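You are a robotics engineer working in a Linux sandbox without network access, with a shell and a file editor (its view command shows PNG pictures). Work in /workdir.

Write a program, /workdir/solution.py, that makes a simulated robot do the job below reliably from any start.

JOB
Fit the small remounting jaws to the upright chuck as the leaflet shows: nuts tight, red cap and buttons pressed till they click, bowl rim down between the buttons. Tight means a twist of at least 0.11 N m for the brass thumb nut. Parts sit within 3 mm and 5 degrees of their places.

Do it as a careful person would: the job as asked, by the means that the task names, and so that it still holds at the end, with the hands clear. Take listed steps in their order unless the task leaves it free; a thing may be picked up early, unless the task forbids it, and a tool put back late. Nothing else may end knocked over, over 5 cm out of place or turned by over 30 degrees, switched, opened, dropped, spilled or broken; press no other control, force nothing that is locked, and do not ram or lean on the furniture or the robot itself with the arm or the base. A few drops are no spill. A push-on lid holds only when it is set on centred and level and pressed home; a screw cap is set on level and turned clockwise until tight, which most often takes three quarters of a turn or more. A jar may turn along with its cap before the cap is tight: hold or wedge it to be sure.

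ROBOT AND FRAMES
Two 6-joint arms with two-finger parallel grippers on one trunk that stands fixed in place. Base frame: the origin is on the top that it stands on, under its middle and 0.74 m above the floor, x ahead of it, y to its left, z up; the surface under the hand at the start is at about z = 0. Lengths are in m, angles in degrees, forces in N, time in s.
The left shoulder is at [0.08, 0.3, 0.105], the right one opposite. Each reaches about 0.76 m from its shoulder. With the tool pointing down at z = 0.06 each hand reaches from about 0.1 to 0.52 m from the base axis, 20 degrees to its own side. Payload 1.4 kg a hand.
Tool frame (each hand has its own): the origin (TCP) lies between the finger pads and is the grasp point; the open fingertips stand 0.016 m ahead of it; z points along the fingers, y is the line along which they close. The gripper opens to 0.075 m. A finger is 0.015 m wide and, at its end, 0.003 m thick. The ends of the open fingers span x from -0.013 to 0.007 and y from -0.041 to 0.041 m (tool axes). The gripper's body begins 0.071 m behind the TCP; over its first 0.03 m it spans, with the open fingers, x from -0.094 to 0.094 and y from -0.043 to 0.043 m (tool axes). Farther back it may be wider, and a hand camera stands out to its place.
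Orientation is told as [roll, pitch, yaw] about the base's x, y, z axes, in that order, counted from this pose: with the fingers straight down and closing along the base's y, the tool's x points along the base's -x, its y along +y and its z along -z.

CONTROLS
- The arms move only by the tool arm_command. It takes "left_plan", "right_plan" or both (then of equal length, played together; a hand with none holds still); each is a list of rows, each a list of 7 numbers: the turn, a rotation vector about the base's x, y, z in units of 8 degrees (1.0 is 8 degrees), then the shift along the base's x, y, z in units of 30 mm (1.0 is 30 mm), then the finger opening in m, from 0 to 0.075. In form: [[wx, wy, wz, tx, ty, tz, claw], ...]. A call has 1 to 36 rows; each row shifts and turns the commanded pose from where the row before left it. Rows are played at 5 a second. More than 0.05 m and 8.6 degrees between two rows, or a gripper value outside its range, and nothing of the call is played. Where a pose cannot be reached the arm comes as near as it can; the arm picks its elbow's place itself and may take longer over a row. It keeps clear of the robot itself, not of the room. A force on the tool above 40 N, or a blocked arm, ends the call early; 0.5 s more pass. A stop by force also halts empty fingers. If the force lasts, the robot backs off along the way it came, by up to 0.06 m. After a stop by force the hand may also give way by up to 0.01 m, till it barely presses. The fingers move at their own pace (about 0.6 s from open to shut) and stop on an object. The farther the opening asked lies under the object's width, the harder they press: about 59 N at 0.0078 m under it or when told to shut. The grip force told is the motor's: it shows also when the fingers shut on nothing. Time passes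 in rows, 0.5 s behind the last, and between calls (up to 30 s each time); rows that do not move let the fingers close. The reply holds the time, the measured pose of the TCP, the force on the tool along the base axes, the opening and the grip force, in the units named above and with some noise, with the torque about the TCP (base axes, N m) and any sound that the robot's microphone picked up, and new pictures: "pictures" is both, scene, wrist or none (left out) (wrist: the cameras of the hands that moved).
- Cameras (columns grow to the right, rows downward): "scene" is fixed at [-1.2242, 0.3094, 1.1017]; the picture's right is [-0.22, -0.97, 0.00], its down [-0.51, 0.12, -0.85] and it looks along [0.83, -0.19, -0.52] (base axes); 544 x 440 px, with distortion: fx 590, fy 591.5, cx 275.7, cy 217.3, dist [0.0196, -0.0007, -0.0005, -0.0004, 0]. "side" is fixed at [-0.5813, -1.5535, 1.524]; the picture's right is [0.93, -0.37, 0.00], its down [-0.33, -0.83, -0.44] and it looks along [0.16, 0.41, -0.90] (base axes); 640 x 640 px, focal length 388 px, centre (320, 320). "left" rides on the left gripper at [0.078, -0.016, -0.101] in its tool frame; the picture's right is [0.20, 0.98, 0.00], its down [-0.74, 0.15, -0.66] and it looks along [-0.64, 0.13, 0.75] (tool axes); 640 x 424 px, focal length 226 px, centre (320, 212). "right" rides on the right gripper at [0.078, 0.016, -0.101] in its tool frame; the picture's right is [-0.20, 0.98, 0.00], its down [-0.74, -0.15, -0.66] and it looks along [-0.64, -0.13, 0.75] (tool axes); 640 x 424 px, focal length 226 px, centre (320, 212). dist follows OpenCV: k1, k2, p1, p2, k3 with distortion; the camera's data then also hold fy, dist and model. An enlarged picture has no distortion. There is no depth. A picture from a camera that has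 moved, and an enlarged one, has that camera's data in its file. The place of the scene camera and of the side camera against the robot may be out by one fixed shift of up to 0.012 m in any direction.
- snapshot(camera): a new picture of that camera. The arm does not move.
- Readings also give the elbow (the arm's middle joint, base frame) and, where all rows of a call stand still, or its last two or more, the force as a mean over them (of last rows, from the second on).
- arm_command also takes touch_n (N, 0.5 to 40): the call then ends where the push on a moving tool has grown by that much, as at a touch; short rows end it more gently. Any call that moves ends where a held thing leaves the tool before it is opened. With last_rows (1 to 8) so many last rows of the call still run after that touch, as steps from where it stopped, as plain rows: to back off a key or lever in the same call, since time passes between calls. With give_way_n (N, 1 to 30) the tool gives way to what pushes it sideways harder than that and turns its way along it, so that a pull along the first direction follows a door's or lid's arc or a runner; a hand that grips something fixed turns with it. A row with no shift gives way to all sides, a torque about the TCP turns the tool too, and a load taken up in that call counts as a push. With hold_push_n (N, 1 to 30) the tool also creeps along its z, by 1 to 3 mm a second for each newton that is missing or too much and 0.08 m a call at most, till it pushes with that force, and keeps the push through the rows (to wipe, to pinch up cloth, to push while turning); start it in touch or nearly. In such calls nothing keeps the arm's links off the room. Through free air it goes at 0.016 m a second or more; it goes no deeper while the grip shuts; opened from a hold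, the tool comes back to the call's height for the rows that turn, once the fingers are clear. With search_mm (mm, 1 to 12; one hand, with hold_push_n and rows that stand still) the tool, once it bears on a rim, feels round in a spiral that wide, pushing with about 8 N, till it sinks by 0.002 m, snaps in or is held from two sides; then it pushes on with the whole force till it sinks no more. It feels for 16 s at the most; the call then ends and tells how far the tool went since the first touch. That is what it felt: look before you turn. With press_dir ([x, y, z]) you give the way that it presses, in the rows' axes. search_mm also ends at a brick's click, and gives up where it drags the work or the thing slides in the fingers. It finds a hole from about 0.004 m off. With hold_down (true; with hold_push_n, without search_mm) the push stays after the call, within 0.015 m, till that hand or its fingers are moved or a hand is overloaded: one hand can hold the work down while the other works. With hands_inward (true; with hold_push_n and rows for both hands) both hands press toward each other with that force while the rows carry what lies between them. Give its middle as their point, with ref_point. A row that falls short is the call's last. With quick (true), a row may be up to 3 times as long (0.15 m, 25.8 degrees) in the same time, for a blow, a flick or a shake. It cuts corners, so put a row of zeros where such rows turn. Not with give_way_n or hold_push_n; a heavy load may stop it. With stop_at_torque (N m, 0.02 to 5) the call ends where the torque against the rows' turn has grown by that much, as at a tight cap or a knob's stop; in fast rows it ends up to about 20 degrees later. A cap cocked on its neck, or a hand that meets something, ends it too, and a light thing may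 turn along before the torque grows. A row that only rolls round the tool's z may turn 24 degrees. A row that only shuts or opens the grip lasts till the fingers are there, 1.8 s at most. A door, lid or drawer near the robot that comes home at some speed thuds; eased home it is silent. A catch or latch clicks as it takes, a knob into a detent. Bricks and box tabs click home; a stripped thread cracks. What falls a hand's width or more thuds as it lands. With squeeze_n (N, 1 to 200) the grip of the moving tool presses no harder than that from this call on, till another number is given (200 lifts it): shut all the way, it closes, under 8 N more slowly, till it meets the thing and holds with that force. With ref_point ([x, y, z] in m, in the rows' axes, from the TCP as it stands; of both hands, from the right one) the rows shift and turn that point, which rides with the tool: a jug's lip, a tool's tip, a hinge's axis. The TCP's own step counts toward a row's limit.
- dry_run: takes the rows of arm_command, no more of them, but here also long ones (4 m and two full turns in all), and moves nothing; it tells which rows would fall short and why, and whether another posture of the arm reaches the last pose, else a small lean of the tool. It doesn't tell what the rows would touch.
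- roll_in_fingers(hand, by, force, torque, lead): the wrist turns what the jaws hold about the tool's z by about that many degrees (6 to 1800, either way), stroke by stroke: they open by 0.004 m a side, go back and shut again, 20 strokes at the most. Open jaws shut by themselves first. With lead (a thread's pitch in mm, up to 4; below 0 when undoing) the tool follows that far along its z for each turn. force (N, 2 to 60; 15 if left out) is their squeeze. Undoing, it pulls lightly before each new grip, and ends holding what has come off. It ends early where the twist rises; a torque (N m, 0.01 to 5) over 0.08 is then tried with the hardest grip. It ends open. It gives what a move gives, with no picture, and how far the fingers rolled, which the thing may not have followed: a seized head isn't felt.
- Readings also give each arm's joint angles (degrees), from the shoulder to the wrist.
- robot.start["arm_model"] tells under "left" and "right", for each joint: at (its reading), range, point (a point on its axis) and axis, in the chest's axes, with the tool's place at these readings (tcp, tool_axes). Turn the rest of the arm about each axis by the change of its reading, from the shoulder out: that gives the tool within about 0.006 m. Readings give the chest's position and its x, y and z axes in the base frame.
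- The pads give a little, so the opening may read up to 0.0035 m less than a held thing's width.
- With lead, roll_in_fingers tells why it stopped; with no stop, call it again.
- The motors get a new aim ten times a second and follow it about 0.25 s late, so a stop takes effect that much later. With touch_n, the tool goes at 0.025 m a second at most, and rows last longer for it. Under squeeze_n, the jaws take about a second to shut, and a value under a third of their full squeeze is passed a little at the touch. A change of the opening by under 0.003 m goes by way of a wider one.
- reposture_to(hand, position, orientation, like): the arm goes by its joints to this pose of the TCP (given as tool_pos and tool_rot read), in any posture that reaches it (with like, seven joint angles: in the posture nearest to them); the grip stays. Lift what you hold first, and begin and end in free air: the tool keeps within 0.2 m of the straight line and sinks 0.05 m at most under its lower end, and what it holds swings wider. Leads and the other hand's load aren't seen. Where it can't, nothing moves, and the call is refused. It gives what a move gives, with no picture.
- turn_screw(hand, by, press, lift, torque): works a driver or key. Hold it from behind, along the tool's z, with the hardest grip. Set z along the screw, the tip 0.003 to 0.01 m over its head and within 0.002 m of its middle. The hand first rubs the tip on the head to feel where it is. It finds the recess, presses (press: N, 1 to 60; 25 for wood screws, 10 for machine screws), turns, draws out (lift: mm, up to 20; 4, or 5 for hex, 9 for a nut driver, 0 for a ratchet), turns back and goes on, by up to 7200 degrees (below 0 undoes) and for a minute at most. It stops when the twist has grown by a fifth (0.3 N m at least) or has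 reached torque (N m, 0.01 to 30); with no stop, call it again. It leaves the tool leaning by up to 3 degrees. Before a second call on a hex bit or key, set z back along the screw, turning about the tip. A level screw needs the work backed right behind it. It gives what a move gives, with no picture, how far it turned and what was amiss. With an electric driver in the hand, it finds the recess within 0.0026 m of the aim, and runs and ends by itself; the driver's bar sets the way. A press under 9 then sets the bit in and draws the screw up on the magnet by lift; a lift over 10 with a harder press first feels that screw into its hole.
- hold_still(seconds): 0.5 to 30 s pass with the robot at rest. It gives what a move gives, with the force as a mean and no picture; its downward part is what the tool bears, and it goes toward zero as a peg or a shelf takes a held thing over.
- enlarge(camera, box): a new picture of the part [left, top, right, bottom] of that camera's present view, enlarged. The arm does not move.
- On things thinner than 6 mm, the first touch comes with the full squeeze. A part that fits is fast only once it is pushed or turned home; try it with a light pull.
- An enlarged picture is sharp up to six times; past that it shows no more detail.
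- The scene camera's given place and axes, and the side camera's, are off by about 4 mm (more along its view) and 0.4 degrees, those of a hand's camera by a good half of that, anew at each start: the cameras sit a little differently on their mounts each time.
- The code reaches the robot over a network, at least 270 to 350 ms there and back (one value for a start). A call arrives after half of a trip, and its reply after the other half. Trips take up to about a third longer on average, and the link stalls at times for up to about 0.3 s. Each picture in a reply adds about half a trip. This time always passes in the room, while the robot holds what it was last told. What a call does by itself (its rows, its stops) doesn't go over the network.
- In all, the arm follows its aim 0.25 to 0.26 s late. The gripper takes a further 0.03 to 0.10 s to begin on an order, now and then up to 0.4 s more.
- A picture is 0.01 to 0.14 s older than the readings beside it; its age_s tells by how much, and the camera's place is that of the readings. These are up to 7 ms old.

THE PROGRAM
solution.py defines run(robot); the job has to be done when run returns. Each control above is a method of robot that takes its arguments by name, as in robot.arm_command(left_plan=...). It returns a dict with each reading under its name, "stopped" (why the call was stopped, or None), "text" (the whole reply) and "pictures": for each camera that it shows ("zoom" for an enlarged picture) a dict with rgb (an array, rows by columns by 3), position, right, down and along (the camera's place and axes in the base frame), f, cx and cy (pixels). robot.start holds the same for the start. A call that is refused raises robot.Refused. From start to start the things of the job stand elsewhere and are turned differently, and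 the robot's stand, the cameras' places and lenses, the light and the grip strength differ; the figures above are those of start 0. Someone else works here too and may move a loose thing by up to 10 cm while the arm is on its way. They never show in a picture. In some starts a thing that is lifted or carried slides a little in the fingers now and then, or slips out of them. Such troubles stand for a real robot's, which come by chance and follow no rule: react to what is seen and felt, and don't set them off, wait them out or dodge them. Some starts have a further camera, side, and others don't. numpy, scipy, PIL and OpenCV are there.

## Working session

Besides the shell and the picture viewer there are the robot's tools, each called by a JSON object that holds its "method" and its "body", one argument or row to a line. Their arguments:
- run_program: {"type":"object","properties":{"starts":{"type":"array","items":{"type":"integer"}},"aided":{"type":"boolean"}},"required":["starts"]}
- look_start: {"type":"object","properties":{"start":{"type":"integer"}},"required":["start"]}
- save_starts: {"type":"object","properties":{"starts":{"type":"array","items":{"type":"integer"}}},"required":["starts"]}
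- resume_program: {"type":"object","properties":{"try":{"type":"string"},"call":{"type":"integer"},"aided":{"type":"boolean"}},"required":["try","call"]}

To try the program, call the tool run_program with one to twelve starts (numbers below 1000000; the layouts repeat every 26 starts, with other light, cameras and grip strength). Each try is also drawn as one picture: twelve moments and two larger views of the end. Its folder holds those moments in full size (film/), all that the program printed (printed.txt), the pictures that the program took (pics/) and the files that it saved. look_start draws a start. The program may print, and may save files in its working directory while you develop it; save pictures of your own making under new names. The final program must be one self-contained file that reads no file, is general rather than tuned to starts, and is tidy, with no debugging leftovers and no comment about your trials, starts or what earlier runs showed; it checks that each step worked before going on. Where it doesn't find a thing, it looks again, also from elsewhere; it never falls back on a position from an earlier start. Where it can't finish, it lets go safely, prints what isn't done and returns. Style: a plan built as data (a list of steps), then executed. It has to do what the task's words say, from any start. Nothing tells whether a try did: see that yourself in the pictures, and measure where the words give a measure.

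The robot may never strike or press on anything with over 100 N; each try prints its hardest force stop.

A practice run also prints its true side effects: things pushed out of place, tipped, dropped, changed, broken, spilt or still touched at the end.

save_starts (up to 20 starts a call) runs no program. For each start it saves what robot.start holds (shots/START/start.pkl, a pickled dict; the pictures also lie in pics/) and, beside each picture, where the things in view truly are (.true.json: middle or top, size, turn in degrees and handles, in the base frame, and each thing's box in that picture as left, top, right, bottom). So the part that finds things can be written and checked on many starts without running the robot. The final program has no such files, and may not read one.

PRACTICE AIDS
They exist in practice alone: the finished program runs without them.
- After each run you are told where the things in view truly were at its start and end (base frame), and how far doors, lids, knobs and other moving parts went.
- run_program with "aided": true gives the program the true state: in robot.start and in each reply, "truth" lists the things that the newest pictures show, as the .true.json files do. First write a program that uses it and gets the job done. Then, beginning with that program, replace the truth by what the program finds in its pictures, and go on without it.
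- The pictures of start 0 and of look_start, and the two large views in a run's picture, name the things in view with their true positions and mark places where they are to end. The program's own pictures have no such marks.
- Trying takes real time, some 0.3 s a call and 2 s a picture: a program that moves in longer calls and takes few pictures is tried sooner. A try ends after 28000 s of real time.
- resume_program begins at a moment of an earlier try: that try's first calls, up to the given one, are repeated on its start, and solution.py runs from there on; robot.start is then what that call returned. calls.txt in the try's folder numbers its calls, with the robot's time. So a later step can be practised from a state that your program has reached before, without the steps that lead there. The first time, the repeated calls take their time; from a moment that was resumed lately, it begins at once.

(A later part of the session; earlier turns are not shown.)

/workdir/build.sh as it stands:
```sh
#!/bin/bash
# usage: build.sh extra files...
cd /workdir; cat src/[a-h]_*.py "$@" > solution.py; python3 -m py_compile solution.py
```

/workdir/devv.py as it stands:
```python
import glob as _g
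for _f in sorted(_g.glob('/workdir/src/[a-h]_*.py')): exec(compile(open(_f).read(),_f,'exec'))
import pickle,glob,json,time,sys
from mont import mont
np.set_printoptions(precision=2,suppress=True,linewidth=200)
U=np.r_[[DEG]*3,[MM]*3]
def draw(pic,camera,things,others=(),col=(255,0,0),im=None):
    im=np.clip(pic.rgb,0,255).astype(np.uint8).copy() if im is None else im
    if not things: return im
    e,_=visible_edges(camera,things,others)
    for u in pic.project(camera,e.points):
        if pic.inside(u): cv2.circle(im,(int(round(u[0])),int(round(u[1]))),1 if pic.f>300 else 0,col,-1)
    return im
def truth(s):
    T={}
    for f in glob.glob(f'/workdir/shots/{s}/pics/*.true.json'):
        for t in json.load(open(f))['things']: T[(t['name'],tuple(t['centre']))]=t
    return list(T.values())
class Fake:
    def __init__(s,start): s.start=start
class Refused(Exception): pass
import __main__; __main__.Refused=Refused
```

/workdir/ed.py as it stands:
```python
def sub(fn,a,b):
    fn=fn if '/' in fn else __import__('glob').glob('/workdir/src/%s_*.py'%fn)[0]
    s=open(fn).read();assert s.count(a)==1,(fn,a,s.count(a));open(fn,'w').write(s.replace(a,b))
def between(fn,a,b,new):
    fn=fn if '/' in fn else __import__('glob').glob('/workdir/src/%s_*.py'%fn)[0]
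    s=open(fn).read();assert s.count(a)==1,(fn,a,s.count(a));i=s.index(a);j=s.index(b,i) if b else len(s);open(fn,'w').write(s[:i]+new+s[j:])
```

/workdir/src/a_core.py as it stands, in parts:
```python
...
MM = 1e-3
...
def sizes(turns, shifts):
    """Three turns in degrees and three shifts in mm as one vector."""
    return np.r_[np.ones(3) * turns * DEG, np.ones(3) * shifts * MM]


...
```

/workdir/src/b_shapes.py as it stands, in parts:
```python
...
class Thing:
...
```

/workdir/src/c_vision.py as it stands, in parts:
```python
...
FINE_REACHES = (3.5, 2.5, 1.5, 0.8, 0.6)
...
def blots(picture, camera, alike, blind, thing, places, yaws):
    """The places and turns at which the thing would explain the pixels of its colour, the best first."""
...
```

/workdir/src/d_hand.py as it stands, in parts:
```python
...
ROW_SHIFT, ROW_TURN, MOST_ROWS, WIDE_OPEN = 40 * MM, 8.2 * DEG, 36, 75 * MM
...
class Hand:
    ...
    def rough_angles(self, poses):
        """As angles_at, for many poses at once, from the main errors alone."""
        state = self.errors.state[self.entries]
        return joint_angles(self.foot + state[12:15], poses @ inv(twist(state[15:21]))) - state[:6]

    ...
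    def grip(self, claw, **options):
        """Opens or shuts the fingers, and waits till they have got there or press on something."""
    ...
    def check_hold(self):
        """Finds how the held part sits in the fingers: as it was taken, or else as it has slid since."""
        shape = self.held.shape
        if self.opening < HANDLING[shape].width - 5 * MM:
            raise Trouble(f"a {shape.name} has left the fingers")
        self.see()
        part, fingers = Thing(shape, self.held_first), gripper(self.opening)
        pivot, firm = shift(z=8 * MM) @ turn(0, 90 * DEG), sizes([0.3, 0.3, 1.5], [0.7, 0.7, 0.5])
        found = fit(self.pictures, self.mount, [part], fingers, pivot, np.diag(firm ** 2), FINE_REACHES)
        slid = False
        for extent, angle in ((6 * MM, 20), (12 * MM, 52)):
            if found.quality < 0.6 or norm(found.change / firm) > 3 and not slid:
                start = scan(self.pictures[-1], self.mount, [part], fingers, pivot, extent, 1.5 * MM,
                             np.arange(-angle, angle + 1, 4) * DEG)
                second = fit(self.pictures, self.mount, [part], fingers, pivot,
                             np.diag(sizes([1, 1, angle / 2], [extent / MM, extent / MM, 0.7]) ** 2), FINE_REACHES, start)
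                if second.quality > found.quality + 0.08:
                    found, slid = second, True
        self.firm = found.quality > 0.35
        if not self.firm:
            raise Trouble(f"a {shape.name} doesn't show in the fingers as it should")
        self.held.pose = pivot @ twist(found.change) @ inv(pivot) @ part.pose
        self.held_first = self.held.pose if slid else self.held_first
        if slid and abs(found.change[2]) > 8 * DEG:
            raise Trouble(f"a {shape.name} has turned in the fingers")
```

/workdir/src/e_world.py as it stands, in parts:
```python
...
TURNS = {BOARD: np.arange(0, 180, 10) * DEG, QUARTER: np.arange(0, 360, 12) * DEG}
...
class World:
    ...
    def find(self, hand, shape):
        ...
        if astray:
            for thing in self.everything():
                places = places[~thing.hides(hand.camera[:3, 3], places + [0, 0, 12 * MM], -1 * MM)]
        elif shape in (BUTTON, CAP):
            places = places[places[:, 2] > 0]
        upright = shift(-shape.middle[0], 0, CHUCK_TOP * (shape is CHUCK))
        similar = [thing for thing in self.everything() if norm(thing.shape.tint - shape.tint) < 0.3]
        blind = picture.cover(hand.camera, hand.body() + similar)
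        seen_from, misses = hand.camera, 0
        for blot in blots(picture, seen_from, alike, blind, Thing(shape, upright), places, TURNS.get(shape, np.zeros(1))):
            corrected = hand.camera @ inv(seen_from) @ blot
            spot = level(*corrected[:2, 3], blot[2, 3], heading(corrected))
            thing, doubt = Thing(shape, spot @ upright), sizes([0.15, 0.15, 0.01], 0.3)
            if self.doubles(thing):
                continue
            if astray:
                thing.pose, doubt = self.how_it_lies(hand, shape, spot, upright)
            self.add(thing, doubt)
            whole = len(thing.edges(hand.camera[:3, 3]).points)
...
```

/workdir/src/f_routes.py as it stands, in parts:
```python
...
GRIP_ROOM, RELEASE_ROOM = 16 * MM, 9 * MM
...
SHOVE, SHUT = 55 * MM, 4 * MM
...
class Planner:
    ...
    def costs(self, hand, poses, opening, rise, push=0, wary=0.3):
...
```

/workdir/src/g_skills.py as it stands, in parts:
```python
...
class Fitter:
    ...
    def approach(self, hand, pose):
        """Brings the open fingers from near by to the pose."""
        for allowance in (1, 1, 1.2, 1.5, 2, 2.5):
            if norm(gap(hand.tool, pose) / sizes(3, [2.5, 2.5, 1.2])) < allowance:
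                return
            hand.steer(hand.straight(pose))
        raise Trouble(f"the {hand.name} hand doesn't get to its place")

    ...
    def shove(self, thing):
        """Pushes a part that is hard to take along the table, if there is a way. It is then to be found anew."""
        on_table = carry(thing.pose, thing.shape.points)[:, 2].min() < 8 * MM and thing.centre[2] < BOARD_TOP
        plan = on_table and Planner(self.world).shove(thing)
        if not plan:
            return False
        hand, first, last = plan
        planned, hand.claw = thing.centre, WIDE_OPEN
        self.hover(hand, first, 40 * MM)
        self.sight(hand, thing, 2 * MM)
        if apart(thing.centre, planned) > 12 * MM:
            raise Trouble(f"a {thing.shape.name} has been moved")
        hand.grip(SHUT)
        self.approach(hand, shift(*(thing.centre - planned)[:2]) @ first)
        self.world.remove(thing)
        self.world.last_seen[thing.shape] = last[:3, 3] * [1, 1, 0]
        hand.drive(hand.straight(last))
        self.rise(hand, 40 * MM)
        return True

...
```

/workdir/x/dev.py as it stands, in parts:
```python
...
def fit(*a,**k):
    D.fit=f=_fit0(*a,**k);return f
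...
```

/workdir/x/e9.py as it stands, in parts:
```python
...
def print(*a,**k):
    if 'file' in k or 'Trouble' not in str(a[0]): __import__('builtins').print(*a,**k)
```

```bash
cd /workdir && python3 - <<'E'
from ed import *
sub('g','planned, hand.claw = thing.centre, WIDE_OPEN','planned, hand.claw = thing.centre, SHUT')
sub('g','''        hand.grip(SHUT)
        self.approach(hand, shift''','''        self.approach(hand, shift''')
E
sed -n 155,175p src/g_skills.py; cat x/e8.py; cat x/dev.py; cat x/e9.py
```

```text
        self.rise(hand, 18 * MM)

    def shove(self, thing):
        """Pushes a part that is hard to take along the table, if there is a way. It is then to be found anew."""
        on_table = carry(thing.pose, thing.shape.points)[:, 2].min() < 8 * MM and thing.centre[2] < BOARD_TOP
        plan = on_table and Planner(self.world).shove(thing)
        if not plan:
            return False
        hand, first, last = plan
        planned, hand.claw = thing.centre, SHUT
        self.hover(hand, first, 40 * MM)
        self.sight(hand, thing, 2 * MM)
        if apart(thing.centre, planned) > 12 * MM:
            raise Trouble(f"a {thing.shape.name} has been moved")
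        self.approach(hand, shift(*(thing.centre - planned)[:2]) @ first)
        self.world.remove(thing)
        self.world.last_seen[thing.shape] = last[:3, 3] * [1, 1, 0]
        hand.drive(hand.straight(last))
        self.rise(hand, 40 * MM)
        return True

def free_seats(w,step):
    shape=PLAN[step].arguments[0]
    return lambda w:[s for s in PLAN[step].arguments[1](w) if all(norm((inv(w.chuck.pose)@s.pose-p.pose)[:2,3 if shape is not QUARTER else 0])>.02 for p in w.on_chuck(shape))]
def run(robot):
    try:
        f=resume(robot,'039_start3/trouble0199.pkl');f.goal=None
        f.fit_parts(QUARTER,free_seats(f.world,2))
    except Exception:
        import traceback;L(traceback.format_exc()[-900:])
    L('END real %.0f s, pictures %d'%(_tm.time()-D.t0,D.pics))


# ======== development wrapper (never part of the final program)
import re as _re, pickle as _pk, time as _tm, sys as _sys, os as _os, functools as _ft
from PIL import Image as _Im
np.set_printoptions(precision=2,suppress=True,linewidth=200)
U=np.r_[[DEG]*3,[MM]*3]
class D: t=0;calls=0;robot=None;fit=None;n=0;t0=_tm.time();fitter=None;f=open('log.txt','w');reply=None;verbose=True;pics=0
def L(*a):
    print('%6.1f #%d'%(D.t,D.calls),*a,file=D.f,flush=True)
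class Rob:
    def __init__(s,r): s.r=r;s.start=r.start;s.Refused=r.Refused
    def __getattr__(s,n):
        f=getattr(s.r,n)
        def g(**k):
            D.calls+=1;r=f(**k);D.t=r.get('t',D.t);D.pics+=len(r.get('pictures',{}))
            if 't' in r: D.reply=r
            ex=[l for l in r['text'].split('\n') if l.strip() and not _re.match(r'(t|chest \w+|(left|right)_(tool_pos|tool_rot|force|moment|opening|finger_force|joint angles|elbow|mean force)):|.* joints allow|head pan|stops so far',l)]
            if ex and n not in('enlarge','snapshot') and not (n=='dry_run' and 'would fall' not in r['text']): L('   <<',ex)
            return r
        return g
_SH={id(v):k for k,v in list(globals().items()) if isinstance(v,Shape)}
def dump(name,obj):
    def enc(o,seen):
        if id(o) in seen: return ('ref',id(o))
        if isinstance(o,Shape): return ('shape',_SH[id(o)])
        if isinstance(o,Rob): return ('robot',)
        if isinstance(o,type): return ('raw',Exception)
        if isinstance(o,list): return ('list',[enc(v,seen) for v in o])
        if isinstance(o,tuple): return ('tuple',[enc(v,seen) for v in o])
        if isinstance(o,dict): return ('dict',[(enc(k,seen),enc(v,seen)) for k,v in o.items()])
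        if type(o).__name__ in globals() and hasattr(o,'__dict__'):
            seen[id(o)]=o;d=dict(o.__dict__)
            if isinstance(o,Picture): d['rgb']=d['rgb'].astype(np.float16)
            return ('obj',type(o).__name__,id(o),[(k,enc(v,seen)) for k,v in d.items()])
        return ('raw',o)
    _pk.dump(enc(obj,{}),open(name,'wb'))
def load(name,robot=None):
    import __main__
    if not hasattr(__main__,'Refused'): __main__.Refused=Exception
    seen={}
    def dec(e):
        k=e[0]
        if k=='ref': return seen[e[1]]
        if k=='shape': return globals()[e[1]]
        if k=='robot': return robot
        if k=='list': return [dec(v) for v in e[1]]
        if k=='tuple': return tuple(dec(v) for v in e[1])
        if k=='dict': return {dec(a):dec(b) for a,b in e[1]}
        if k=='obj':
            o=seen[e[2]]=object.__new__(globals()[e[1]])
            for a,v in e[3]: o.__dict__[a]=dec(v)
            if e[1]=='Picture': o.rgb=o.rgb.astype(np.float32)
            return o
        return e[1]
    return dec(_pk.load(open(name,'rb')))
def shot(h,tag):
    w=D.fitter.world
    if not h.pictures: return
    ims=[]
    for p in (h.pictures[0],h.pictures[-1]):
        im=np.clip(p.rgb,0,255).astype(np.uint8).copy()
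        th=[t for t in w.everything() if norm(t.centre-h.tool[:3,3])<.25]+h.body()[3:]
        if th:
            e,_=visible_edges(h.camera,th,h.body()[:3])
            for u in p.project(h.camera,e.points):
                if p.inside(u): im[int(round(u[1])):int(round(u[1]))+1+(p.f>300),int(round(u[0])):int(round(u[0]))+1+(p.f>300)]=(255,0,255)
        ims.append(cv2.resize(im,(640,424)) if im.shape[:2]!=(424,640) else im)
    _Im.fromarray(np.hstack(ims)).save('m%04d_%s.jpg'%(D.calls,tag),quality=90)
_fit0=fit
def fit(*a,**k):
    D.fit=f=_fit0(*a,**k);return f
def F(): return 'q%.2f n%d'%(D.fit.quality,D.fit.count),D.fit.change/U
def hook(cls,name):
    def deco(f):
        old=getattr(cls,name)
        setattr(cls,name,lambda *a,**k:f(old,*a,**k))
    return deco
@hook(World,'look')
def _(old,w,h,t,*a,**k):
    r=old(w,h,t,*a,**k)
    if len(a)<3 and (t.shape not in SMALL or k.get('least')!=.65): L('  look',h.name[0],t.shape.name,r,*F())
    elif len(a)==3 and r: L('  found',t.shape.name,(t.centre/MM).round(),'lean %.0f'%(lean(t.pose)/DEG),*F())
    return r
@hook(World,'measure')
def _(old,w,h,p,*a,**k):
    r=old(w,h,p,*a,**k);L('  measure',p.shape.name,r,*F())
    return r
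@hook(Hand,'check_hold')
def _(old,h):
    try: old(h)
    finally: L('  hold',h.firm,*F(),'op',h.opening)
@hook(Hand,'press')
def _(old,h,q,f,**k):
    r=old(h,q,f,**k);L('  press',f,'F',r.get(h.name+'_mean force'),'off',gap(D.place.pose,h.tool@h.held.pose)[[0,1,3,4,5]]/U[[0,1,3,4,5]] if h.held and D.place else gap(q,h.tool)/U);return r
@hook(Hand,'follow')
def _(old,h,poses,f,**k):
    r=old(h,poses,f,**k)
    if f: L('  follow',len(poses),f,'off',gap(poses[-1],h.tool)[2:]/U[2:],'M',r[h.name+'_moment'][2],'op',h.opening,'sq',h.squeeze)
    return r
@hook(Fitter,'tighten')
def _(old,s,n):
    h,st=Planner(s.world).stroke(s.world.chuck.pose@level(*n.pose[:2,3],PLY));L('TIGHTEN',h.name,len(st)*7.5,'tilt %.0f'%(np.arctan2(-st[0,2,0],-st[0,2,2])/DEG));old(s,n)
@hook(Fitter,'confirm')
def _(old,s,h,p):
    r=old(s,h,p);L('  confirm',p.shape.name,r,(p.pose[:3,3]/MM).round(1),'lean %.1f'%(lean(p.pose)/DEG));shot(h,'put' if r else 'putfail')
    if not r: dump('confirm%04d.pkl'%D.calls,s)
    return r
@hook(Fitter,'take_aim')
def _(old,s,h,pl):
    D.place=pl
    try: old(s,h,pl)
    except Trouble: shot(h,'aimfail');dump('aim%04d.pkl'%D.calls,s);raise
    how=HANDLING[h.held.shape];P=h.tool@h.held.pose
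    L('  aim tip',(carry(P,how.lead)-carry(pl.pose,how.lead))/MM,'lean %.1f'%(lean(P)/DEG))
@hook(Fitter,'line_up')
def _(old,s,h,*a):
    D.goal=h.tool
    try: r=old(s,h,*a)
    finally: D.goal=None
    shot(h,'lined')
    if 0: dump('lined%04d.pkl'%D.calls,s)
    return r
@hook(Fitter,'pick')
def _(old,s,h,t,g):
    T=t.pose@g;L('PICK',h.name,t.shape.name,(t.centre/MM).round(),'lean %.0f'%(lean(t.pose)/DEG),'tilt %.0f'%(np.arctan2(-T[2,0],-T[2,2])/DEG),'q',(h.angles_at(T)/DEG).round(),'real %.0f'%(_tm.time()-D.t0))
    try: old(s,h,t,g)
    except Trouble: shot(h,'pickfail');dump('pick%04d.pkl'%D.calls,s);raise
    L('  held',gap(inv(g),h.held.pose)/U,'op',h.opening)
@hook(Fitter,'put')
def _(old,s,h,pl):
    L('PUT',h.name,(pl.pose[:3,3]/MM).round());D.place=pl;r=old(s,h,pl);L('  put ->',h.clicked);return r
@hook(Fitter,'recover')
def _(old,s):
    L('TROUBLE',_sys.exc_info()[1]);dump('trouble%04d.pkl'%D.calls,s);return old(s)
@hook(Fitter,'fit_parts')
def _(old,s,shape,seats):
    L('STEP',shape.name);dump('step_%s_%d.pkl'%(shape.name,D.calls),s);return old(s,shape,seats)
@hook(Fitter,'tighten_nuts')
def _(old,s):
    L('STEP tighten');dump('step_tighten_%d.pkl'%D.calls,s);return old(s)
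PLAN=[Step(p.words,getattr(Fitter,p.action.__name__),p.arguments) for p in PLAN]
@hook(Fitter,'__init__')
def _(old,s,r):
    old(s,r);D.fitter=s
_run=run
def run(robot):
    try: _run(Rob(robot))
    except Exception:
        import traceback;L(traceback.format_exc());print('CRASH',_sys.exc_info()[1])
    finally: L('END real %.0f s, pictures %d'%(_tm.time()-D.t0,D.pics))
@hook(Fitter,'approach')
def _(old,s,h,pose):
    D.goal=pose
    try: return old(s,h,pose)
    finally: D.goal=None
D.goal=None
@hook(Hand,'steer')
def _(old,h,path,**k):
    q0=h.q
    try: return old(h,path,**k)
    finally:
        if D.goal is not None: L('  steer miss',gap(D.goal,h.tool)/U,'want',(path[-1]-q0)/DEG,'dq',(h.q-path[-1])/DEG,'lead',(joint_angles(h.foot,h.aim)-h.q)/DEG,'F',D.reply.get(h.name+'_force'))
D.place=None
@hook(Fitter,'shove')
def _(old,s,t):
    L('SHOVE',t.shape.name,(t.centre/MM).round());dump('shove%04d.pkl'%D.calls,s);r=old(s,t);L('  shoved',r,s.world.last_seen.get(t.shape));return r
@hook(Fitter,'set_down')
def _(old,s,h):
    D.place=None;L('SET DOWN',h.name,h.held.shape.name,'firm',h.firm);dump('setdown%04d.pkl'%D.calls,s)
    try: return old(s,h)
    finally: shot(h,'setdown')
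@hook(Planner,'stopover')
def _(old,s,h):
    T=old(s,h);P=T@h.held.pose;L('  stopover',(P[:3,3]/MM).round(),'lean %.0f'%(lean(P)/DEG),'tilt %.0f'%(np.arctan2(-T[2,0],-T[2,2])/DEG));return T
@hook(World,'how_it_lies')
def _(old,w,h,shape,spot,up):
    r=old(w,h,shape,spot,up);L('  lies?',shape.name,(r[0][:3,3]/MM).round(),'lean %.0f'%(lean(r[0])/DEG));return r
@hook(Fitter,'visit')
def _(old,s,h,pose):
    L('VISIT',h.name,(pose[:3,3]/MM).round(),(h.angles_at(pose)/DEG).round());old(s,h,pose)
    if s.world.last_seen: shot(h,'visit');dump('visit%04d_%s.pkl'%(D.calls,h.name),s)
def resume(robot,fn):
    R=Rob(robot);f=D.fitter=load('/workdir/runs/'+fn,R);f.refusal=robot.Refused;D.t=robot.start['t']
    for h in f.world.hands: h.both=f.world.hands
    return f
@hook(Hand,'settle')
def _(old,h,aims,**k):
    q=joint_angles(h.foot,aims[-1])
    try: old(h,aims,**k)
    finally:
        if abs(q-h.q).max()>1.5*DEG: L('  SETTLE off',(h.q-q)/DEG,'F',h.force);shot(h,'settle')

# deliberate drops, to practise the recovery
CHANCE={CAP:1,QUARTER:.3,NUT:.6,BUTTON:.3,BOWL:1};D.drops={};D.rng=None;PATIENCE=8;D.fresh=True
@hook(Fitter,'put')
def _(old,s,h,pl):
    shape=h.held.shape;how=HANDLING[shape]
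    if D.rng is None: D.rng=np.random.default_rng(int(abs(h.read[0,3])*1e6))
    if D.fresh and D.rng.random()<CHANCE[shape]:
        D.fresh=False
        spin=how.spins[Planner(s.world).putting_held(h,pl).argmin()]
        s.clear_for(h)
        aims=s.way(h,s.lifted(h,raised(pl.pose@spin@inv(h.held.pose),how.entry+18*MM),0))
        k=int(D.rng.integers(0,min(len(aims),30)));rows=h.rows(aims[:k+3])
        for r in rows[k:]: r[6]=min(how.width+.008,.075)
        h.aim=aims[:k+3][-1]
        r=h.take_in(h.robot.arm_command(**{h.name+'_plan':rows}))
        if r['stopped']: h.halted(r)
        L('DROP',shape.name,k,len(aims),(aims[max(k-1,0)][:3,3]/MM).round())
        held,h.held=h.held,None
        h.claw=min(how.width+.008,.075);h.play([raised(h.aim,.02)]*3);h.grip(0);h.held=held
        raise Trouble('deliberate drop')
    return old(s,h,pl)
@hook(Fitter,'persist')
def _(old,s,action,*a):
    D.fresh=True
    try: old(s,action,*a)
    except GiveUp as e:
        if len(a)!=2: raise
        L('GIVEUP',e);print('GIVEUP',a[0].name,e);dump('giveup%04d.pkl'%D.calls,s)
        a[1].pop();STOCK[a[0]]-=1
        for t in s.world.all_of(a[0]):
            if lean(t.pose)>20*DEG or t.centre[2]>.05 or t.centre[2]<.015 and a[0] in SMALL: s.world.remove(t);break
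        for h in s.world.hands:
            if h.held: h.held=None;h.grip(WIDE_OPEN)
def print(*a,**k):
    if 'file' in k or 'Trouble' not in str(a[0]): __import__('builtins').print(*a,**k)
```

```bash
cd /workdir && ./build.sh x/dev.py x/e8.py && echo ok
```

```text
ok
```

{"method": "resume_program", "body": {
  "try": "039_start3",
  "call": 198
}}

```text
start 3: the program ran to its end; ended at 486 s after 28 calls; force stops 0; side effects: none; picture: runs/041_start3/film.png
truly, at the start (base frame, m): small plywood quarter middle [0.213, -0.364, 0.006], turned 2.0 degrees; small plywood quarter middle [0.17, -0.036, 0.006], turned 151.0 degrees; small plywood quarter middle [0.394, -0.261, 0.006], turned -69.0 degrees; small plywood quarter middle [0.439, 0.074, 0.006], turned -90.0 degrees; rough ash bowl middle [0.551, 0.264, 0.032], turned -109.0 degrees; red dust cap middle [0.317, 0.084, 0.023], turned -81.0 degrees; brass thumb nut middle [0.233, 0.244, 0.025], turned -127.0 degrees; black jaw button middle [0.291, 0.25, 0.021], turned -81.0 degrees; black jaw button middle [0.333, 0.256, 0.021], turned -81.0 degrees; brass thumb nut middle [0.256, 0.202, 0.025], turned -81.0 degrees; black jaw button middle [0.298, 0.208, 0.021], turned -81.0 degrees; black jaw button middle [0.339, 0.215, 0.021], turned -81.0 degrees; brass thumb nut middle [0.262, 0.161, 0.025], turned -81.0 degrees; black jaw button middle [0.304, 0.167, 0.021], turned -81.0 degrees; black jaw button middle [0.345, 0.173, 0.021], turned -81.0 degrees; brass thumb nut middle [0.269, 0.119, 0.025], turned -81.0 degrees
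truly, at the end (base frame, m): small plywood quarter middle [0.298, -0.052, 0.078], turned 0.0 degrees; small plywood quarter middle [0.24, -0.11, 0.078], turned 90.0 degrees; small plywood quarter middle [0.298, -0.168, 0.078], turned 180.0 degrees; small plywood quarter middle [0.356, -0.11, 0.078], turned -90.0 degrees; rough ash bowl middle [0.551, 0.264, 0.032], turned -109.0 degrees; red dust cap middle [0.298, -0.11, 0.069], turned -60.0 degrees; brass thumb nut middle [0.233, 0.243, 0.025], turned -126.0 degrees; black jaw button middle [0.291, 0.249, 0.021], turned -81.0 degrees; black jaw button middle [0.333, 0.256, 0.021], turned -81.0 degrees; brass thumb nut middle [0.256, 0.201, 0.025], turned -81.0 degrees; black jaw button middle [0.298, 0.208, 0.021], turned -81.0 degrees; black jaw button middle [0.339, 0.214, 0.021], turned -81.0 degrees; brass thumb nut middle [0.263, 0.16, 0.025], turned -81.0 degrees; black jaw button middle [0.304, 0.166, 0.021], turned -81.0 degrees; black jaw button middle [0.346, 0.173, 0.021], turned -81.0 degrees; brass thumb nut middle [0.269, 0.118, 0.025], turned -81.0 degrees
```

```bash
cd /workdir && cut -c1-200 runs/041_start3/log.txt | head -80; cat t13.py
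```

```text
 431.3 #0 STEP quarter
 431.3 #0 SHOVE quarter [ 263. -229.    6.]
 438.4 #3   look r quarter True q0.91 n166 [ 0.19  0.15  0.13 -0.83  0.51 -0.64]
 441.6 #4   steer miss [-0.05 -0.11  0.07 -0.44 -0.48  0.84] want [ -0.16   3.37   8.17 -11.64   0.13   0.1 ] dq [-0.12 -0.34 -0.11  0.5  -0.01  0.26] lead [-0.51  1.12  0.41 -1.02  0.6   0.54] F [-0.
 446.5 #6   shoved True [ 0.27 -0.25  0.  ]
 446.5 #6 VISIT right [ 272. -245.  150.] [ 15.  -2.  11. -11.   1.   1.]
 451.1 #7   look r chuck True q0.67 n358 [-0.26  0.37 -0.11 -2.06 -0.13 -0.69]
 451.1 #8   lies? quarter [ 319. -326.    0.] lean 0
 451.1 #8   found quarter [ 311. -269.    6.] lean 0 q0.80 n146 [ 0.04  0.03 -0.01 -0.02  0.01  0.06]
 451.1 #8 PICK right quarter [ 311. -269.    6.] lean 0 tilt -5 q [  4.  18.  19. -35.   2. -17.] real 20
 458.6 #11   look r quarter True q0.99 n180 [ 0.01  0.07 -0.1  -1.72 -1.08  0.3 ]
 461.5 #12   steer miss [ 0.06  0.14  0.03 -0.62 -0.55  0.04] want [-0.56  2.14  4.63 -7.14  0.13  0.4 ] dq [-0.11  0.    0.03  0.07  0.07  0.17] lead [-0.44  0.75  0.49 -1.08  0.45  0.46] F [-1.0, 0.
 463.0 #14   look r quarter True q0.99 n174 [ 0.23  0.   -0.16 -0.37  0.17 -0.12]
 465.6 #15   held [ 0.14 -0.2  -0.03 -0.16  1.28  0.19] op 0.0592
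 465.6 #15 PUT right [ 294. -111.   72.]
 471.8 #18   hold True q0.78 n137 [-0.05  0.01 -0.03  0.06 -0.08  0.04] op 0.0592
 471.8 #18   look r chuck True q0.74 n286 [-0.4   0.03  0.41 -1.76  0.35  0.1 ]
 471.8 #18   aim tip [ 0.98 -0.   37.26] lean 0.4
 474.2 #20   hold True q0.77 n135 [-0.04  0.01  0.08  0.04 -0.06  0.08] op 0.0592
 474.2 #20   look r chuck True q0.75 n320 [-0.02 -0.13  0.11 -0.    0.57  0.37]
 474.2 #20   aim tip [-1.02 -0.4  23.28] lean 0.8
 476.4 #21   steer miss [ 0.22 -0.22  0.02  1.43 -0.03 -1.12] want [ 0.    0.    0.   -0.32 -0.01  0.33] dq [-0.06 -0.03  0.17 -0.17 -0.01 -0.2 ] lead [-0.21 -0.57  0.5  -1.13  0.19  0.5 ] F [-0.5, -0
 476.4 #22   hold True q0.77 n135 [-0.04  0.02  0.06  0.05 -0.07  0.08] op 0.0592
 476.4 #22   look r chuck True q0.74 n324 [ 0.   -0.06  0.06  0.22 -0.15  0.01]
 476.4 #22   aim tip [ 0.13  0.31 22.37] lean 0.5
 481.0 #24   press 3 F [1.69, 1.76, 3.29] off [-1.    0.51  0.61 -0.94  1.04]
 485.5 #27   put -> False
 485.5 #28   look r chuck True q0.71 n511 [-0.02  0.15 -0.25 -0.45 -0.89  0.99]
 485.5 #28   measure quarter True q0.96 n175 [-0.72  3.58  0.21 -0.38 -0.22 -0.49]
 485.5 #28   confirm quarter True [ 0.5 -0.6  3.1] lean 3.7
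 485.5 #28 END real 60 s, pictures 16
from devv import *
exec(open('x/dev.py').read().split('_fit0=fit')[0].replace("open('log.txt','w')","sys.stdout"))
for s in sys.argv[1:]:
    f=load(glob.glob(f'runs/{s}/step_cap*.pkl')[0]);w=f.world
    for h in w.hands: h.firm=True;h.both=w.hands
    t0=time.time();print(s,w.chuck.pose[:2,3].round(2),end=' ')
    for step in PLAN:
        if step.action is not Fitter.fit_parts: continue
        shape,S=step.arguments;S=S(w);print(' '+shape.name[:3],end=':');n=0
        while S:
            P=Planner(w)
            try: r=P.route(shape,S,DETOUR_COSTS[n])
            except Trouble as t: print('FAIL',len(S),end=' ');break
            held=Thing(shape,inv(r.grip));T=r.thing.pose@r.grip
            tilt=np.arctan2(-T[2,0],-T[2,2])/DEG
            c1=P.costs(r.hand,T[None],min(HANDLING[shape].width+.016,.075),.012)[0]
            w.remove(r.thing);r.hand.held=held;r.hand.firm=apart(r.grip[:3,3],shape.middle)<=FIRM_OVERHANG
            place=r.place or Planner(w).seat_for(r.hand,S,DETOUR_COSTS[n])
            c2=P.putting_held(r.hand,place).min() if place else -1
            print('%s%d%s(%d,%d)'%(r.hand.name[0].upper(),round(tilt),'o%d'%(r.grip[1,3]/MM) if shape is QUARTER else '',c1,c2),end='')
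            if place: S.remove(place);w.fitted.append(Thing(shape,inv(w.chuck.pose)@place.pose));n=0
            else:
                T=Planner(w).stopover(r.hand)@held.pose;w.add(Thing(shape,T),sizes(1,1));print('*',(T[:3,3]/MM).round(),end='');n+=1
            r.hand.held=None;r.hand.firm=True
            if shape is NUT and place: h,st=P.stroke(place.pose);print('[%s%d/%d]'%(h.name[0],round(np.arctan2(-st[0,2,0],-st[0,2,2])/DEG),len(st)*7.5),end='')
            print(end=' ')
    print('%.0fs'%(time.time()-t0))
```

```bash
cd /workdir && ls -d runs/*/step_cap* | sed 's/runs\///; s/\/.*//' | tr '\n' ' '
```

```text
023_start0 023_start4 023_start6 023_start7 024_start0 024_start10 024_start3 024_start4 024_start6 024_start7 026_start1 026_start11 026_start12 026_start13 026_start14 026_start15 026_start17 026_start2 026_start5 026_start8 026_start9 028_start16 028_start18 028_start19 028_start21 028_start22 028_start23 028_start24 028_start25 028_start28 028_start39 028_start41 037_start100 037_start101 037_start102 037_start103 037_start104 037_start105 037_start106 037_start107 037_start108 037_start109 037_start110 037_start111 039_start12 039_start20 039_start3 039_start9 
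```

```bash
cd /workdir && (timeout 550 python3 t13.py 037_start100 037_start101 037_start102 037_start103 037_start104 037_start105 037_start106 037_start107 037_start108 037_start109 037_start110 037_start111 > /tmp/a.txt 2>&1 &  timeout 550 python3 t13.py 028_start16 028_start18 028_start19 028_start21 039_start20 039_start9 039_start12 026_start11 026_start13 026_start14 026_start15 026_start17 026_start8 024_start10 > /tmp/b.txt 2>&1; wait); cut -c1-330 /tmp/a.txt /tmp/b.txt
```

```text
037_start100 [ 0.34 -0.06]  cap:R12(0,0)  qua:R5o-2(0,0) L12o2(0,0) R12o-26(1,0) R5o2(0,0)  nut:R20(0,1)[r5/232] L12(0,0)[r5/232] L12(0,0)[r5/232] L20(0,2)[r5/240]  but:R20(0,0) R20(0,0) L5(0,0) L20(0,0) L5(0,0) L12(0,0) L20(0,2) L12(0,0)  bow:L20(0,1) 6s
037_start101 [0.34 0.04]  cap:L5(0,0)  qua:L5o-21(1,0) L5o-2(0,0) R5o-2(1,0) L20o26(0,0)  nut:L5(0,0)[l5/232] L12(0,0)[l5/232] L12(0,0)[l5/232] L5(0,0)[l5/232]  but:L12(0,0) L12(0,0) L12(0,0) L5(0,0) L5(0,0) L5(0,0) L12(0,0) L5(0,0)  bow:L20(0,0) 6s
037_start102 [ 0.35 -0.16]  cap:R12(0,0)  qua:R12o2(0,0) R5o2(1,0) R5o-2(0,0) R20o-3(2,1)  nut:R5(0,0)[r5/240] R12(0,0)[r5/240] R12(0,0)[r5/232] R20(0,1)[r5/232]  but:R12(0,0) R20(0,0) R12(1,0) R20(1,0) R20(0,0) L20(0,2) L20(0,0) L20(0,0)  bow:L41(5,5) 6s
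037_start103 [ 0.34 -0.1 ]  cap:R5(0,0)  qua:R12o-2(1,0) R5o-2(1,0) L12o2(0,0) R5o2(0,0)  nut:R12(0,0)[r5/232] R20(1,1)[r5/232] L20(0,1)[r5/240] L20(0,1)[r5/240]  but:R12(0,0) R12(0,0) R20(2,0) R20(1,0) L12(0,0) L12(0,0) L12(0,0) L20(0,1)  bow:L27(1,2) 6s
037_start104 [ 0.35 -0.15]  cap:R5(0,0)  qua:R20o-3(0,1) L27o-4(2,1) L27o4(2,2) R5o-2(0,0)  nut:R5(0,0)[r5/240] R12(0,0)[r5/232] R20(0,1)[r5/232] R27(2,2)[r5/232]  but:R12(0,0) R20(0,0) R20(0,0) R20(2,0) R27(1,1) L20(0,0) L20(0,1) L20(0,0)  bow:L41(5,5) 6s
037_start105 [ 0.34 -0.16]  cap:R5(0,0)  qua:R5o-2(0,0) R5o2(1,0) R27o-4(2,1) R5o2(1,0)  nut:R5(0,0)[r5/240] R5(0,0)[r5/232] R12(0,0)[r5/240] R12(0,0)[r5/232]  but:R5(0,0) R12(0,0) R12(0,0) R12(0,0) R12(0,0) R20(0,0) L20(0,0) L20(0,0)  bow:L41(5,5) 7s
037_start106 [ 0.31 -0.15]  cap:R5(0,0)  qua:R5o-2(3,0) R5o-2(0,0) R5o2(0,0) R5o2(0,0)  nut:R5(0,0)[r5/232] R5(0,0)[r5/240] R5(0,0)[r5/240] R5(0,0)[r5/232]  but:R5(0,0) R5(0,0) R5(0,0) R5(0,0) R5(0,0) R12(0,0) R12(0,0) L12(0,0)  bow:L34(3,3) 7s
037_start107 [ 0.29 -0.11]  cap:R12(0,0)  qua:R5o-2(1,0) R5o2(0,0) L20o26(5,0) R-5o-22(1,0)  nut:R12(0,0)[r5/232] R20(0,1)[r5/240] L20(0,1)[r5/232] L20(1,1)[r5/232]  but:R12(1,0) R20(0,0) R20(1,0) L12(0,0) L12(0,0) L20(0,0) L20(0,1) L12(0,0)  bow:L27(1,1) 6s
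037_start108 [ 0.36 -0.15]  cap:R5(0,0)  qua:R12o20(0,0) R12o-2(0,1) R5o21(0,1) R12o-20(1,0)  nut:R5(0,0)[r5/240] R5(0,0)[r5/232] R12(0,0)[r5/240] R20(2,1)[r5/232]  but:R5(0,0) R5(0,0) R12(0,0) R5(0,0) R12(0,0) R12(0,0) L20(0,0) L20(0,0)  bow:L41(5,5) 6s
037_start109 [ 0.35 -0.16]  cap:R5(0,0)  qua:R5o-2(0,0) R12o-26(0,0) R5o2(0,0) R5o2(0,0)  nut:R5(0,0)[r5/232] R12(0,0)[r5/232] R20(1,1)[r5/232] L27(1,4)[r5/232]  but:R20(0,0) R12(0,0) R20(1,0) R20(0,0) L20(0,0) R27(1,1) L20(0,2) L20(0,0)  bow:L41(5,5) 6s
037_start110 [ 0.34 -0.06]  cap:R5(0,0)  qua:L12o2(0,0) R12o-2(1,0) R5o21(1,0) R5o-21(0,0)  nut:R12(0,0)[r5/232] R20(1,1)[r5/232] L20(1,1)[r5/240] L12(0,0)[r5/232]  but:R12(0,0) R20(0,0) R12(0,0) L12(0,0) R20(0,0) L12(0,0) L12(0,0) L12(0,0)  bow:L27(1,1) 7s
037_start111 [ 0.34 -0.06]  cap:L12(0,0)  qua:L12o2(0,0) R20o-3(0,1) R5o-2(0,0) R5o2(1,0)  nut:R20(1,1)[r5/240] L12(0,0)[r5/232] L27(2,2)[r12/187] L12(0,0)[l5/232]  but:R27(2,1) R27(1,1) L12(0,0) L27(1,1) L5(0,0) L5(0,0) L20(0,0) L12(0,0)  bow:L27(2,1) 6s
028_start16 [0.34 0.24]  cap:L5(0,0)  qua:L27o19(33,2) L5o2(0,0) L5o-2(1,0) L5o25(0,0)  nut:L5(0,0)[l5/232] L5(0,0)[l5/232] L5(0,0)[l5/240] L5(0,0)[l5/240]  but:L5(0,0) L5(0,0) L5(0,0) L5(0,0) L5(0,0) L5(0,0) L5(0,0) L5(0,0)  bow:L41(6,5) 5s
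028_start18 [0.35 0.04]  cap:L5(0,0)  qua:R12o-2(0,0) L5o2(6,0) R20o-26(1,0) L5o-2(0,0)  nut:L12(0,0)[l12/187] L12(0,0)[r5/232] L5(0,0)[l5/232] L5(0,0)[l5/232]  but:L12(0,0) L20(0,0) L12(0,0) L5(0,0) L5(0,0) L20(0,0) L5(0,0) L5(0,0)  bow:L27(1,1) 6s
028_start19 [ 0.35 -0.17]  cap:R5(0,0)  qua:R5o-21(0,0) R5o-2(1,0) R5o2(1,0) R5o-2(1,0)  nut:R5(0,0)[r5/240] R12(0,0)[r5/232] R20(0,1)[r5/240] R27(2,2)[r5/232]  but:R12(0,0) R20(0,0) R12(0,0) R20(0,0) R20(2,0) L20(1,1) R27(1,1) L20(0,0)  bow:L41(5,5) 6s
028_start21 [ 0.3 -0.1]  cap:R5(0,0)  qua:R5o2(0,0) R20o-3(2,1) R5o2(1,0) R-5o22(10,2)  nut:R5(0,0)[r5/232] R5(0,0)[r5/240] R12(0,0)[r5/232] R20(0,1)[r5/232]  but:R5(0,0) R5(0,0) R12(0,0) R12(0,0) L12(0,0) R12(0,0) L12(0,0) L12(0,0)  bow:L27(1,1) 7s
039_start20 [ 0.34 -0.17]  cap:R5(0,0)  qua:R5o-21(0,0) R5o-2(0,0) L27o4(2,2) R-15o0(24,4)  nut:R5(0,0)[r5/232] R5(0,0)[r5/240] R5(0,0)[r5/232] R12(0,0)[r5/232]  but:R5(0,0) R5(0,0) R5(0,0) R5(0,0) R5(0,0) R5(0,0) R12(0,0) R12(0,0)  bow:L41(5,5) 7s
039_start9 [ 0.35 -0.16]  cap:R5(0,0)  qua:R5o-2(1,0) R5o2(1,0) R12o-2(0,0) R5o2(0,0)  nut:R5(0,0)[r5/240] R12(0,0)[r5/232] R20(0,1)[r5/240] R27(1,2)[r5/232]  but:R12(0,0) R20(0,0) R20(0,0) R20(1,0) R27(1,1) L20(0,0) L20(0,2) L20(0,0)  bow:L41(5,5) 6s
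039_start12 [ 0.34 -0.06]  cap:R5(0,0)  qua:R12o-2(0,0) R5o-21(2,0) L12o2(1,0) R5o-2(1,0)  nut:R5(0,0)[r5/232] R12(0,0)[r12/210] L12(0,0)[r5/232] L12(0,0)[r5/232]  but:R12(0,0) R5(0,0) L5(0,0) R12(0,0) L12(0,0) R20(0,0) L12(0,0) L5(0,0)  bow:L27(1,1) 6s
026_start11 [ 0.34 -0.06]  cap:L12(0,0)  qua:R5o2(1,0) L12o2(0,0) R12o-2(0,0) R5o21(8,0)  nut:R20(0,1)[r5/240] R27(2,2)[r5/232] L12(0,0)[r5/232] L20(0,1)[r5/232]  but:R27(1,1) L12(0,0) L27(1,1) L20(0,1) L27(1,4) L12(0,0) L12(0,0) L12(0,0)  bow:L27(2,1) 6s
026_start13 [ 0.24 -0.06]  cap:R5(0,0)  qua:R-5o-22(1,2) R12o-2(0,0) R-5o1(2,0) L5o2(0,0)  nut:R12(0,0)[r5/240] R20(0,1)[r5/232] L12(0,0)[r5/232] L12(9,0)[r5/240]  but:R12(0,0) L12(0,0) L5(0,0) L20(0,0) L12(0,0) L20(0,0) L5(0,0) L5(0,0)  bow:L20(0,0) 7s
026_start14 [ 0.36 -0.06]  cap:R5(0,0)  qua:R5o21(3,0) R20o-3(0,1) L12o-2(0,0) L12o2(0,1)  nut:R5(0,0)[r5/240] R5(0,0)[r5/232] R12(0,0)[r12/180] R20(0,1)[r12/172]  but:L20(0,0) R5(0,0) R5(0,0) R5(0,0) R5(0,0) L12(0,0) R12(0,0) R20(0,0)  bow:L27(1,1) 6s
026_start15 [ 0.35 -0.16]  cap:R5(0,0)  qua:R5o-2(0,0) R12o-26(1,0) R5o2(0,0) R5o21(0,1)  nut:R5(0,0)[r5/232] R12(0,0)[r5/240] R12(0,0)[r5/232] R20(1,1)[r5/232]  but:R5(0,0) R12(0,0) R12(0,0) R20(0,0) R20(0,0) L27(1,1) L20(0,0) L20(0,0)  bow:L41(5,5) 6s
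026_start17 [ 0.36 -0.16]  cap:R5(0,0)  qua:R5o-2(0,0) R5o21(0,1) R12o-26(2,0) R5o2(7,0)  nut:R5(0,0)[r5/240] R5(0,0)[r5/240] R5(0,0)[r5/232] R12(0,0)[r5/232]  but:R5(0,0) R5(0,0) R5(0,0) R5(0,0) R12(0,0) R12(0,0) L20(0,0) R12(1,0)  bow:L41(5,5) 7s
026_start8 [ 0.35 -0.16]  cap:R5(0,0)  qua:R5o2(0,0) R5o2(0,0) R5o-25(1,0) R-5o1(0,2)  nut:R12(0,0)[r5/240] R12(0,0)[r5/232] R20(1,1)[r5/240] R27(3,2)[r5/232]  but:R12(0,0) R20(0,0) R20(0,0) R27(1,1) R27(1,1) L20(0,1) L27(1,1) L20(0,0)  bow:L41(5,5) 6s
024_start10 [ 0.33 -0.06]  cap:R12(0,0)  qua:R5o-2(1,0) R5o2(0,0) L12o-20(0,0) R5o21(0,0)  nut:R20(1,1)[r5/232] L12(0,0)[r5/232] L27(2,2)[r5/232] L12(0,0)[r5/232]  but:R20(0,0) L5(0,0) R20(0,0) L12(0,0) L5(0,0) L20(0,0) L20(0,2) L12(0,0)  bow:L20(0,1) 7s
```

```bash
cd /workdir; ./build.sh; awk 'length>120{print FILENAME": "FNR": "length}' src/*.py; python3 -m pyflakes solution.py 2>&1 | head; python3 -m pycodestyle --max-line-length=120 solution.py 2>&1 | head
```

```text
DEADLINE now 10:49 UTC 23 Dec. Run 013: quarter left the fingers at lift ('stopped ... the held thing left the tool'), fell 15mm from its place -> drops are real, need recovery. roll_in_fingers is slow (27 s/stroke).
Chuck typ. (0.35,-0.15) or (0.35,-0.05). tints vs table green (logR/G, logB/G, logG): quarter(.33,-.03,.4) board(.48,-.22,-.1) bowl(.52,-.37,.08) plate(.03,.33,-.5) dark(.21,.19,-.85) cap(1.3,.05,-.7) nut(.47,-.84,.15)
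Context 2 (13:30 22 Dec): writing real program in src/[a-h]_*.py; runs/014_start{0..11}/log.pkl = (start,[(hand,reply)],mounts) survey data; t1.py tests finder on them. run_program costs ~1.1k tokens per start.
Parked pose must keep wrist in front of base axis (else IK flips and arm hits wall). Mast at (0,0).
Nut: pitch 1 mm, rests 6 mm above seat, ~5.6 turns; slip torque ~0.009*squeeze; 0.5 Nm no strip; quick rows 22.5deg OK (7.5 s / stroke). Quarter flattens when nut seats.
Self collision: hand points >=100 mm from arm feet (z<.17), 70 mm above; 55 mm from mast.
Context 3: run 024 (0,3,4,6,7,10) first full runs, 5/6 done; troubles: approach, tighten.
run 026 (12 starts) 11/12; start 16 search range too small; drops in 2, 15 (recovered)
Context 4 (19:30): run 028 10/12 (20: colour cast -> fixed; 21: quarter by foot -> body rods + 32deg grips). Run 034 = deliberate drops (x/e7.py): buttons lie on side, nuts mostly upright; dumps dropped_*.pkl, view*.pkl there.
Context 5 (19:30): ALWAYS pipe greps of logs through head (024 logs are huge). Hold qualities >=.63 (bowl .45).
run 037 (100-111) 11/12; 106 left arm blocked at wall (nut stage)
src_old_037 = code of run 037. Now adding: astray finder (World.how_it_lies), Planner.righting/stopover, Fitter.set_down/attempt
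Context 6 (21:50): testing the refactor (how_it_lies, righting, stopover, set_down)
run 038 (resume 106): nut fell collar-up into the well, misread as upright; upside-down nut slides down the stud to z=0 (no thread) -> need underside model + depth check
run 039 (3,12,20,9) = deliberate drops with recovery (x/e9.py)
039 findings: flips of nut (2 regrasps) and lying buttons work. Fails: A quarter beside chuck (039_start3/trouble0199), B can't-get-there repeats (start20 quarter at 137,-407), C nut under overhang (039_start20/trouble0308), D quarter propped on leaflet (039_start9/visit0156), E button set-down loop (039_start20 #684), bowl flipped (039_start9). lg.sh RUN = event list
src/d_hand.py: 225: 125
src/d_hand.py: 265: 122
src/e_world.py: 193: 122
src/f_routes.py: 98: 124
src/f_routes.py: 234: 122
python3.13: No module named pyflakes
python3.13: No module named pycodestyle
```

```bash
cd /workdir && cat > tidy.py <<'E'
import ast,re,collections
s=open('solution.py').read();t=ast.parse(s)
names=collections.Counter(re.findall(r'[A-Za-z_]\w*',s))
for n in ast.walk(t):
    if isinstance(n,(ast.FunctionDef,ast.ClassDef)) and names[n.name]<2: print('unused def',n.name)
    if isinstance(n,ast.Name) and isinstance(n.ctx,ast.Store) and names[n.id]<2: print('unused name',n.id,n.lineno)
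    if isinstance(n,ast.Attribute) and isinstance(n.ctx,ast.Store) and names[n.attr]<2: print('unused attr',n.attr,n.lineno)
    if isinstance(n,ast.alias) and names[(n.asname or n.name).split('.')[0]]<2: print('unused import',n.name)
    if isinstance(n,ast.FunctionDef):
        loads={m.id for m in ast.walk(n) if isinstance(m,ast.Name) and isinstance(m.ctx,ast.Load)}
        for m in ast.walk(n):
            if isinstance(m,ast.Name) and isinstance(m.ctx,ast.Store) and m.id not in loads and m.id!='_': print('unused local',n.name,m.id)
        for a in n.args.args:
            if a.arg not in loads and a.arg!='self': print('unused arg',n.name,a.arg)
L=s.split('\n')
for i,l in enumerate(L):
    if len(l)>120: print('long',i+1,len(l))
    if l!=l.rstrip(): print('trailing',i+1)
    if l.startswith('# -----') and (L[i-1] or L[i-2] or not L[i-3]): print('blank lines before',i+1)
print(len(L),'lines')
E
python3 tidy.py; sed -n '225p;265p' src/d_hand.py; sed -n 193p src/e_world.py; sed -n '98p;234p' src/f_routes.py
```

```text
blank lines before 423
blank lines before 673
long 897 125
long 937 122
long 1141 122
blank lines before 1176
long 1273 124
long 1409 122
blank lines before 1413
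1856 lines
            if abs(self.opening - claw) < 2 * MM or abs(self.opening - before) < 0.5 * MM or claw == 0 and self.squeeze > 25:
                             np.diag(sizes([1, 1, angle / 2], [extent / MM, extent / MM, 0.7]) ** 2), FINE_REACHES, start)
        for blot in blots(picture, seen_from, alike, blind, Thing(shape, upright), places, TURNS.get(shape, np.zeros(1))):
        return self.costs(hand, thing.pose @ how.spins[:, None] @ how.grips, min(how.width + GRIP_ROOM, WIDE_OPEN), 12 * MM)
        costs = np.array([self.costs(hand, poses, WIDE_OPEN, 0, wary=2) + 4 * abs(hand.rough_angles(poses)[..., 5] - side)
```

```bash
cd /workdir && python3 - <<'E'
from ed import *
sub('d','''            if abs(self.opening - claw) < 2 * MM or abs(self.opening - before) < 0.5 * MM or claw == 0 and self.squeeze > 25:
                break
''','''            pressing = claw == 0 and self.squeeze > 25
            if pressing or abs(self.opening - claw) < 2 * MM or abs(self.opening - before) < 0.5 * MM:
                break
''')
sub('d','''                second = fit(self.pictures, self.mount, [part], fingers, pivot,
                             np.diag(sizes([1, 1, angle / 2], [extent / MM, extent / MM, 0.7]) ** 2), FINE_REACHES, start)
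''','''                loose = sizes([1, 1, angle / 2], [extent / MM, extent / MM, 0.7])
                second = fit(self.pictures, self.mount, [part], fingers, pivot, np.diag(loose ** 2),
                             FINE_REACHES, start)
''')
sub('e','''        seen_from, misses = hand.camera, 0
        for blot in blots(picture, seen_from, alike, blind, Thing(shape, upright), places, TURNS.get(shape, np.zeros(1))):
''','''        seen_from, yaws, misses = hand.camera, TURNS.get(shape, np.zeros(1)), 0
        for blot in blots(picture, seen_from, alike, blind, Thing(shape, upright), places, yaws):
''')
sub('f','''        return self.costs(hand, thing.pose @ how.spins[:, None] @ how.grips, min(how.width + GRIP_ROOM, WIDE_OPEN), 12 * MM)
''','''        poses = thing.pose @ how.spins[:, None] @ how.grips
        return self.costs(hand, poses, min(how.width + GRIP_ROOM, WIDE_OPEN), 12 * MM)
''')
sub('f','''        costs = np.array([self.costs(hand, poses, WIDE_OPEN, 0, wary=2) + 4 * abs(hand.rough_angles(poses)[..., 5] - side)
                          for hand in self.world.hands])
''','''        costs = np.array([self.costs(hand, poses, WIDE_OPEN, 0, wary=2)
                          + 4 * abs(hand.rough_angles(poses)[..., 5] - side) for hand in self.world.hands])
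''')
import glob
fs=sorted(glob.glob('src/[a-h]_*.py'))
for f in fs:
    s=open(f).read().strip('\n')+'\n'
    if f!=fs[-1]: s+='\n\n'
    open(f,'w').write(s)
E
./build.sh && python3 tidy.py; rm -rf src_old_042; cp -r src src_old_042; ./build.sh x/dev.py
```

```text
1867 lines
```

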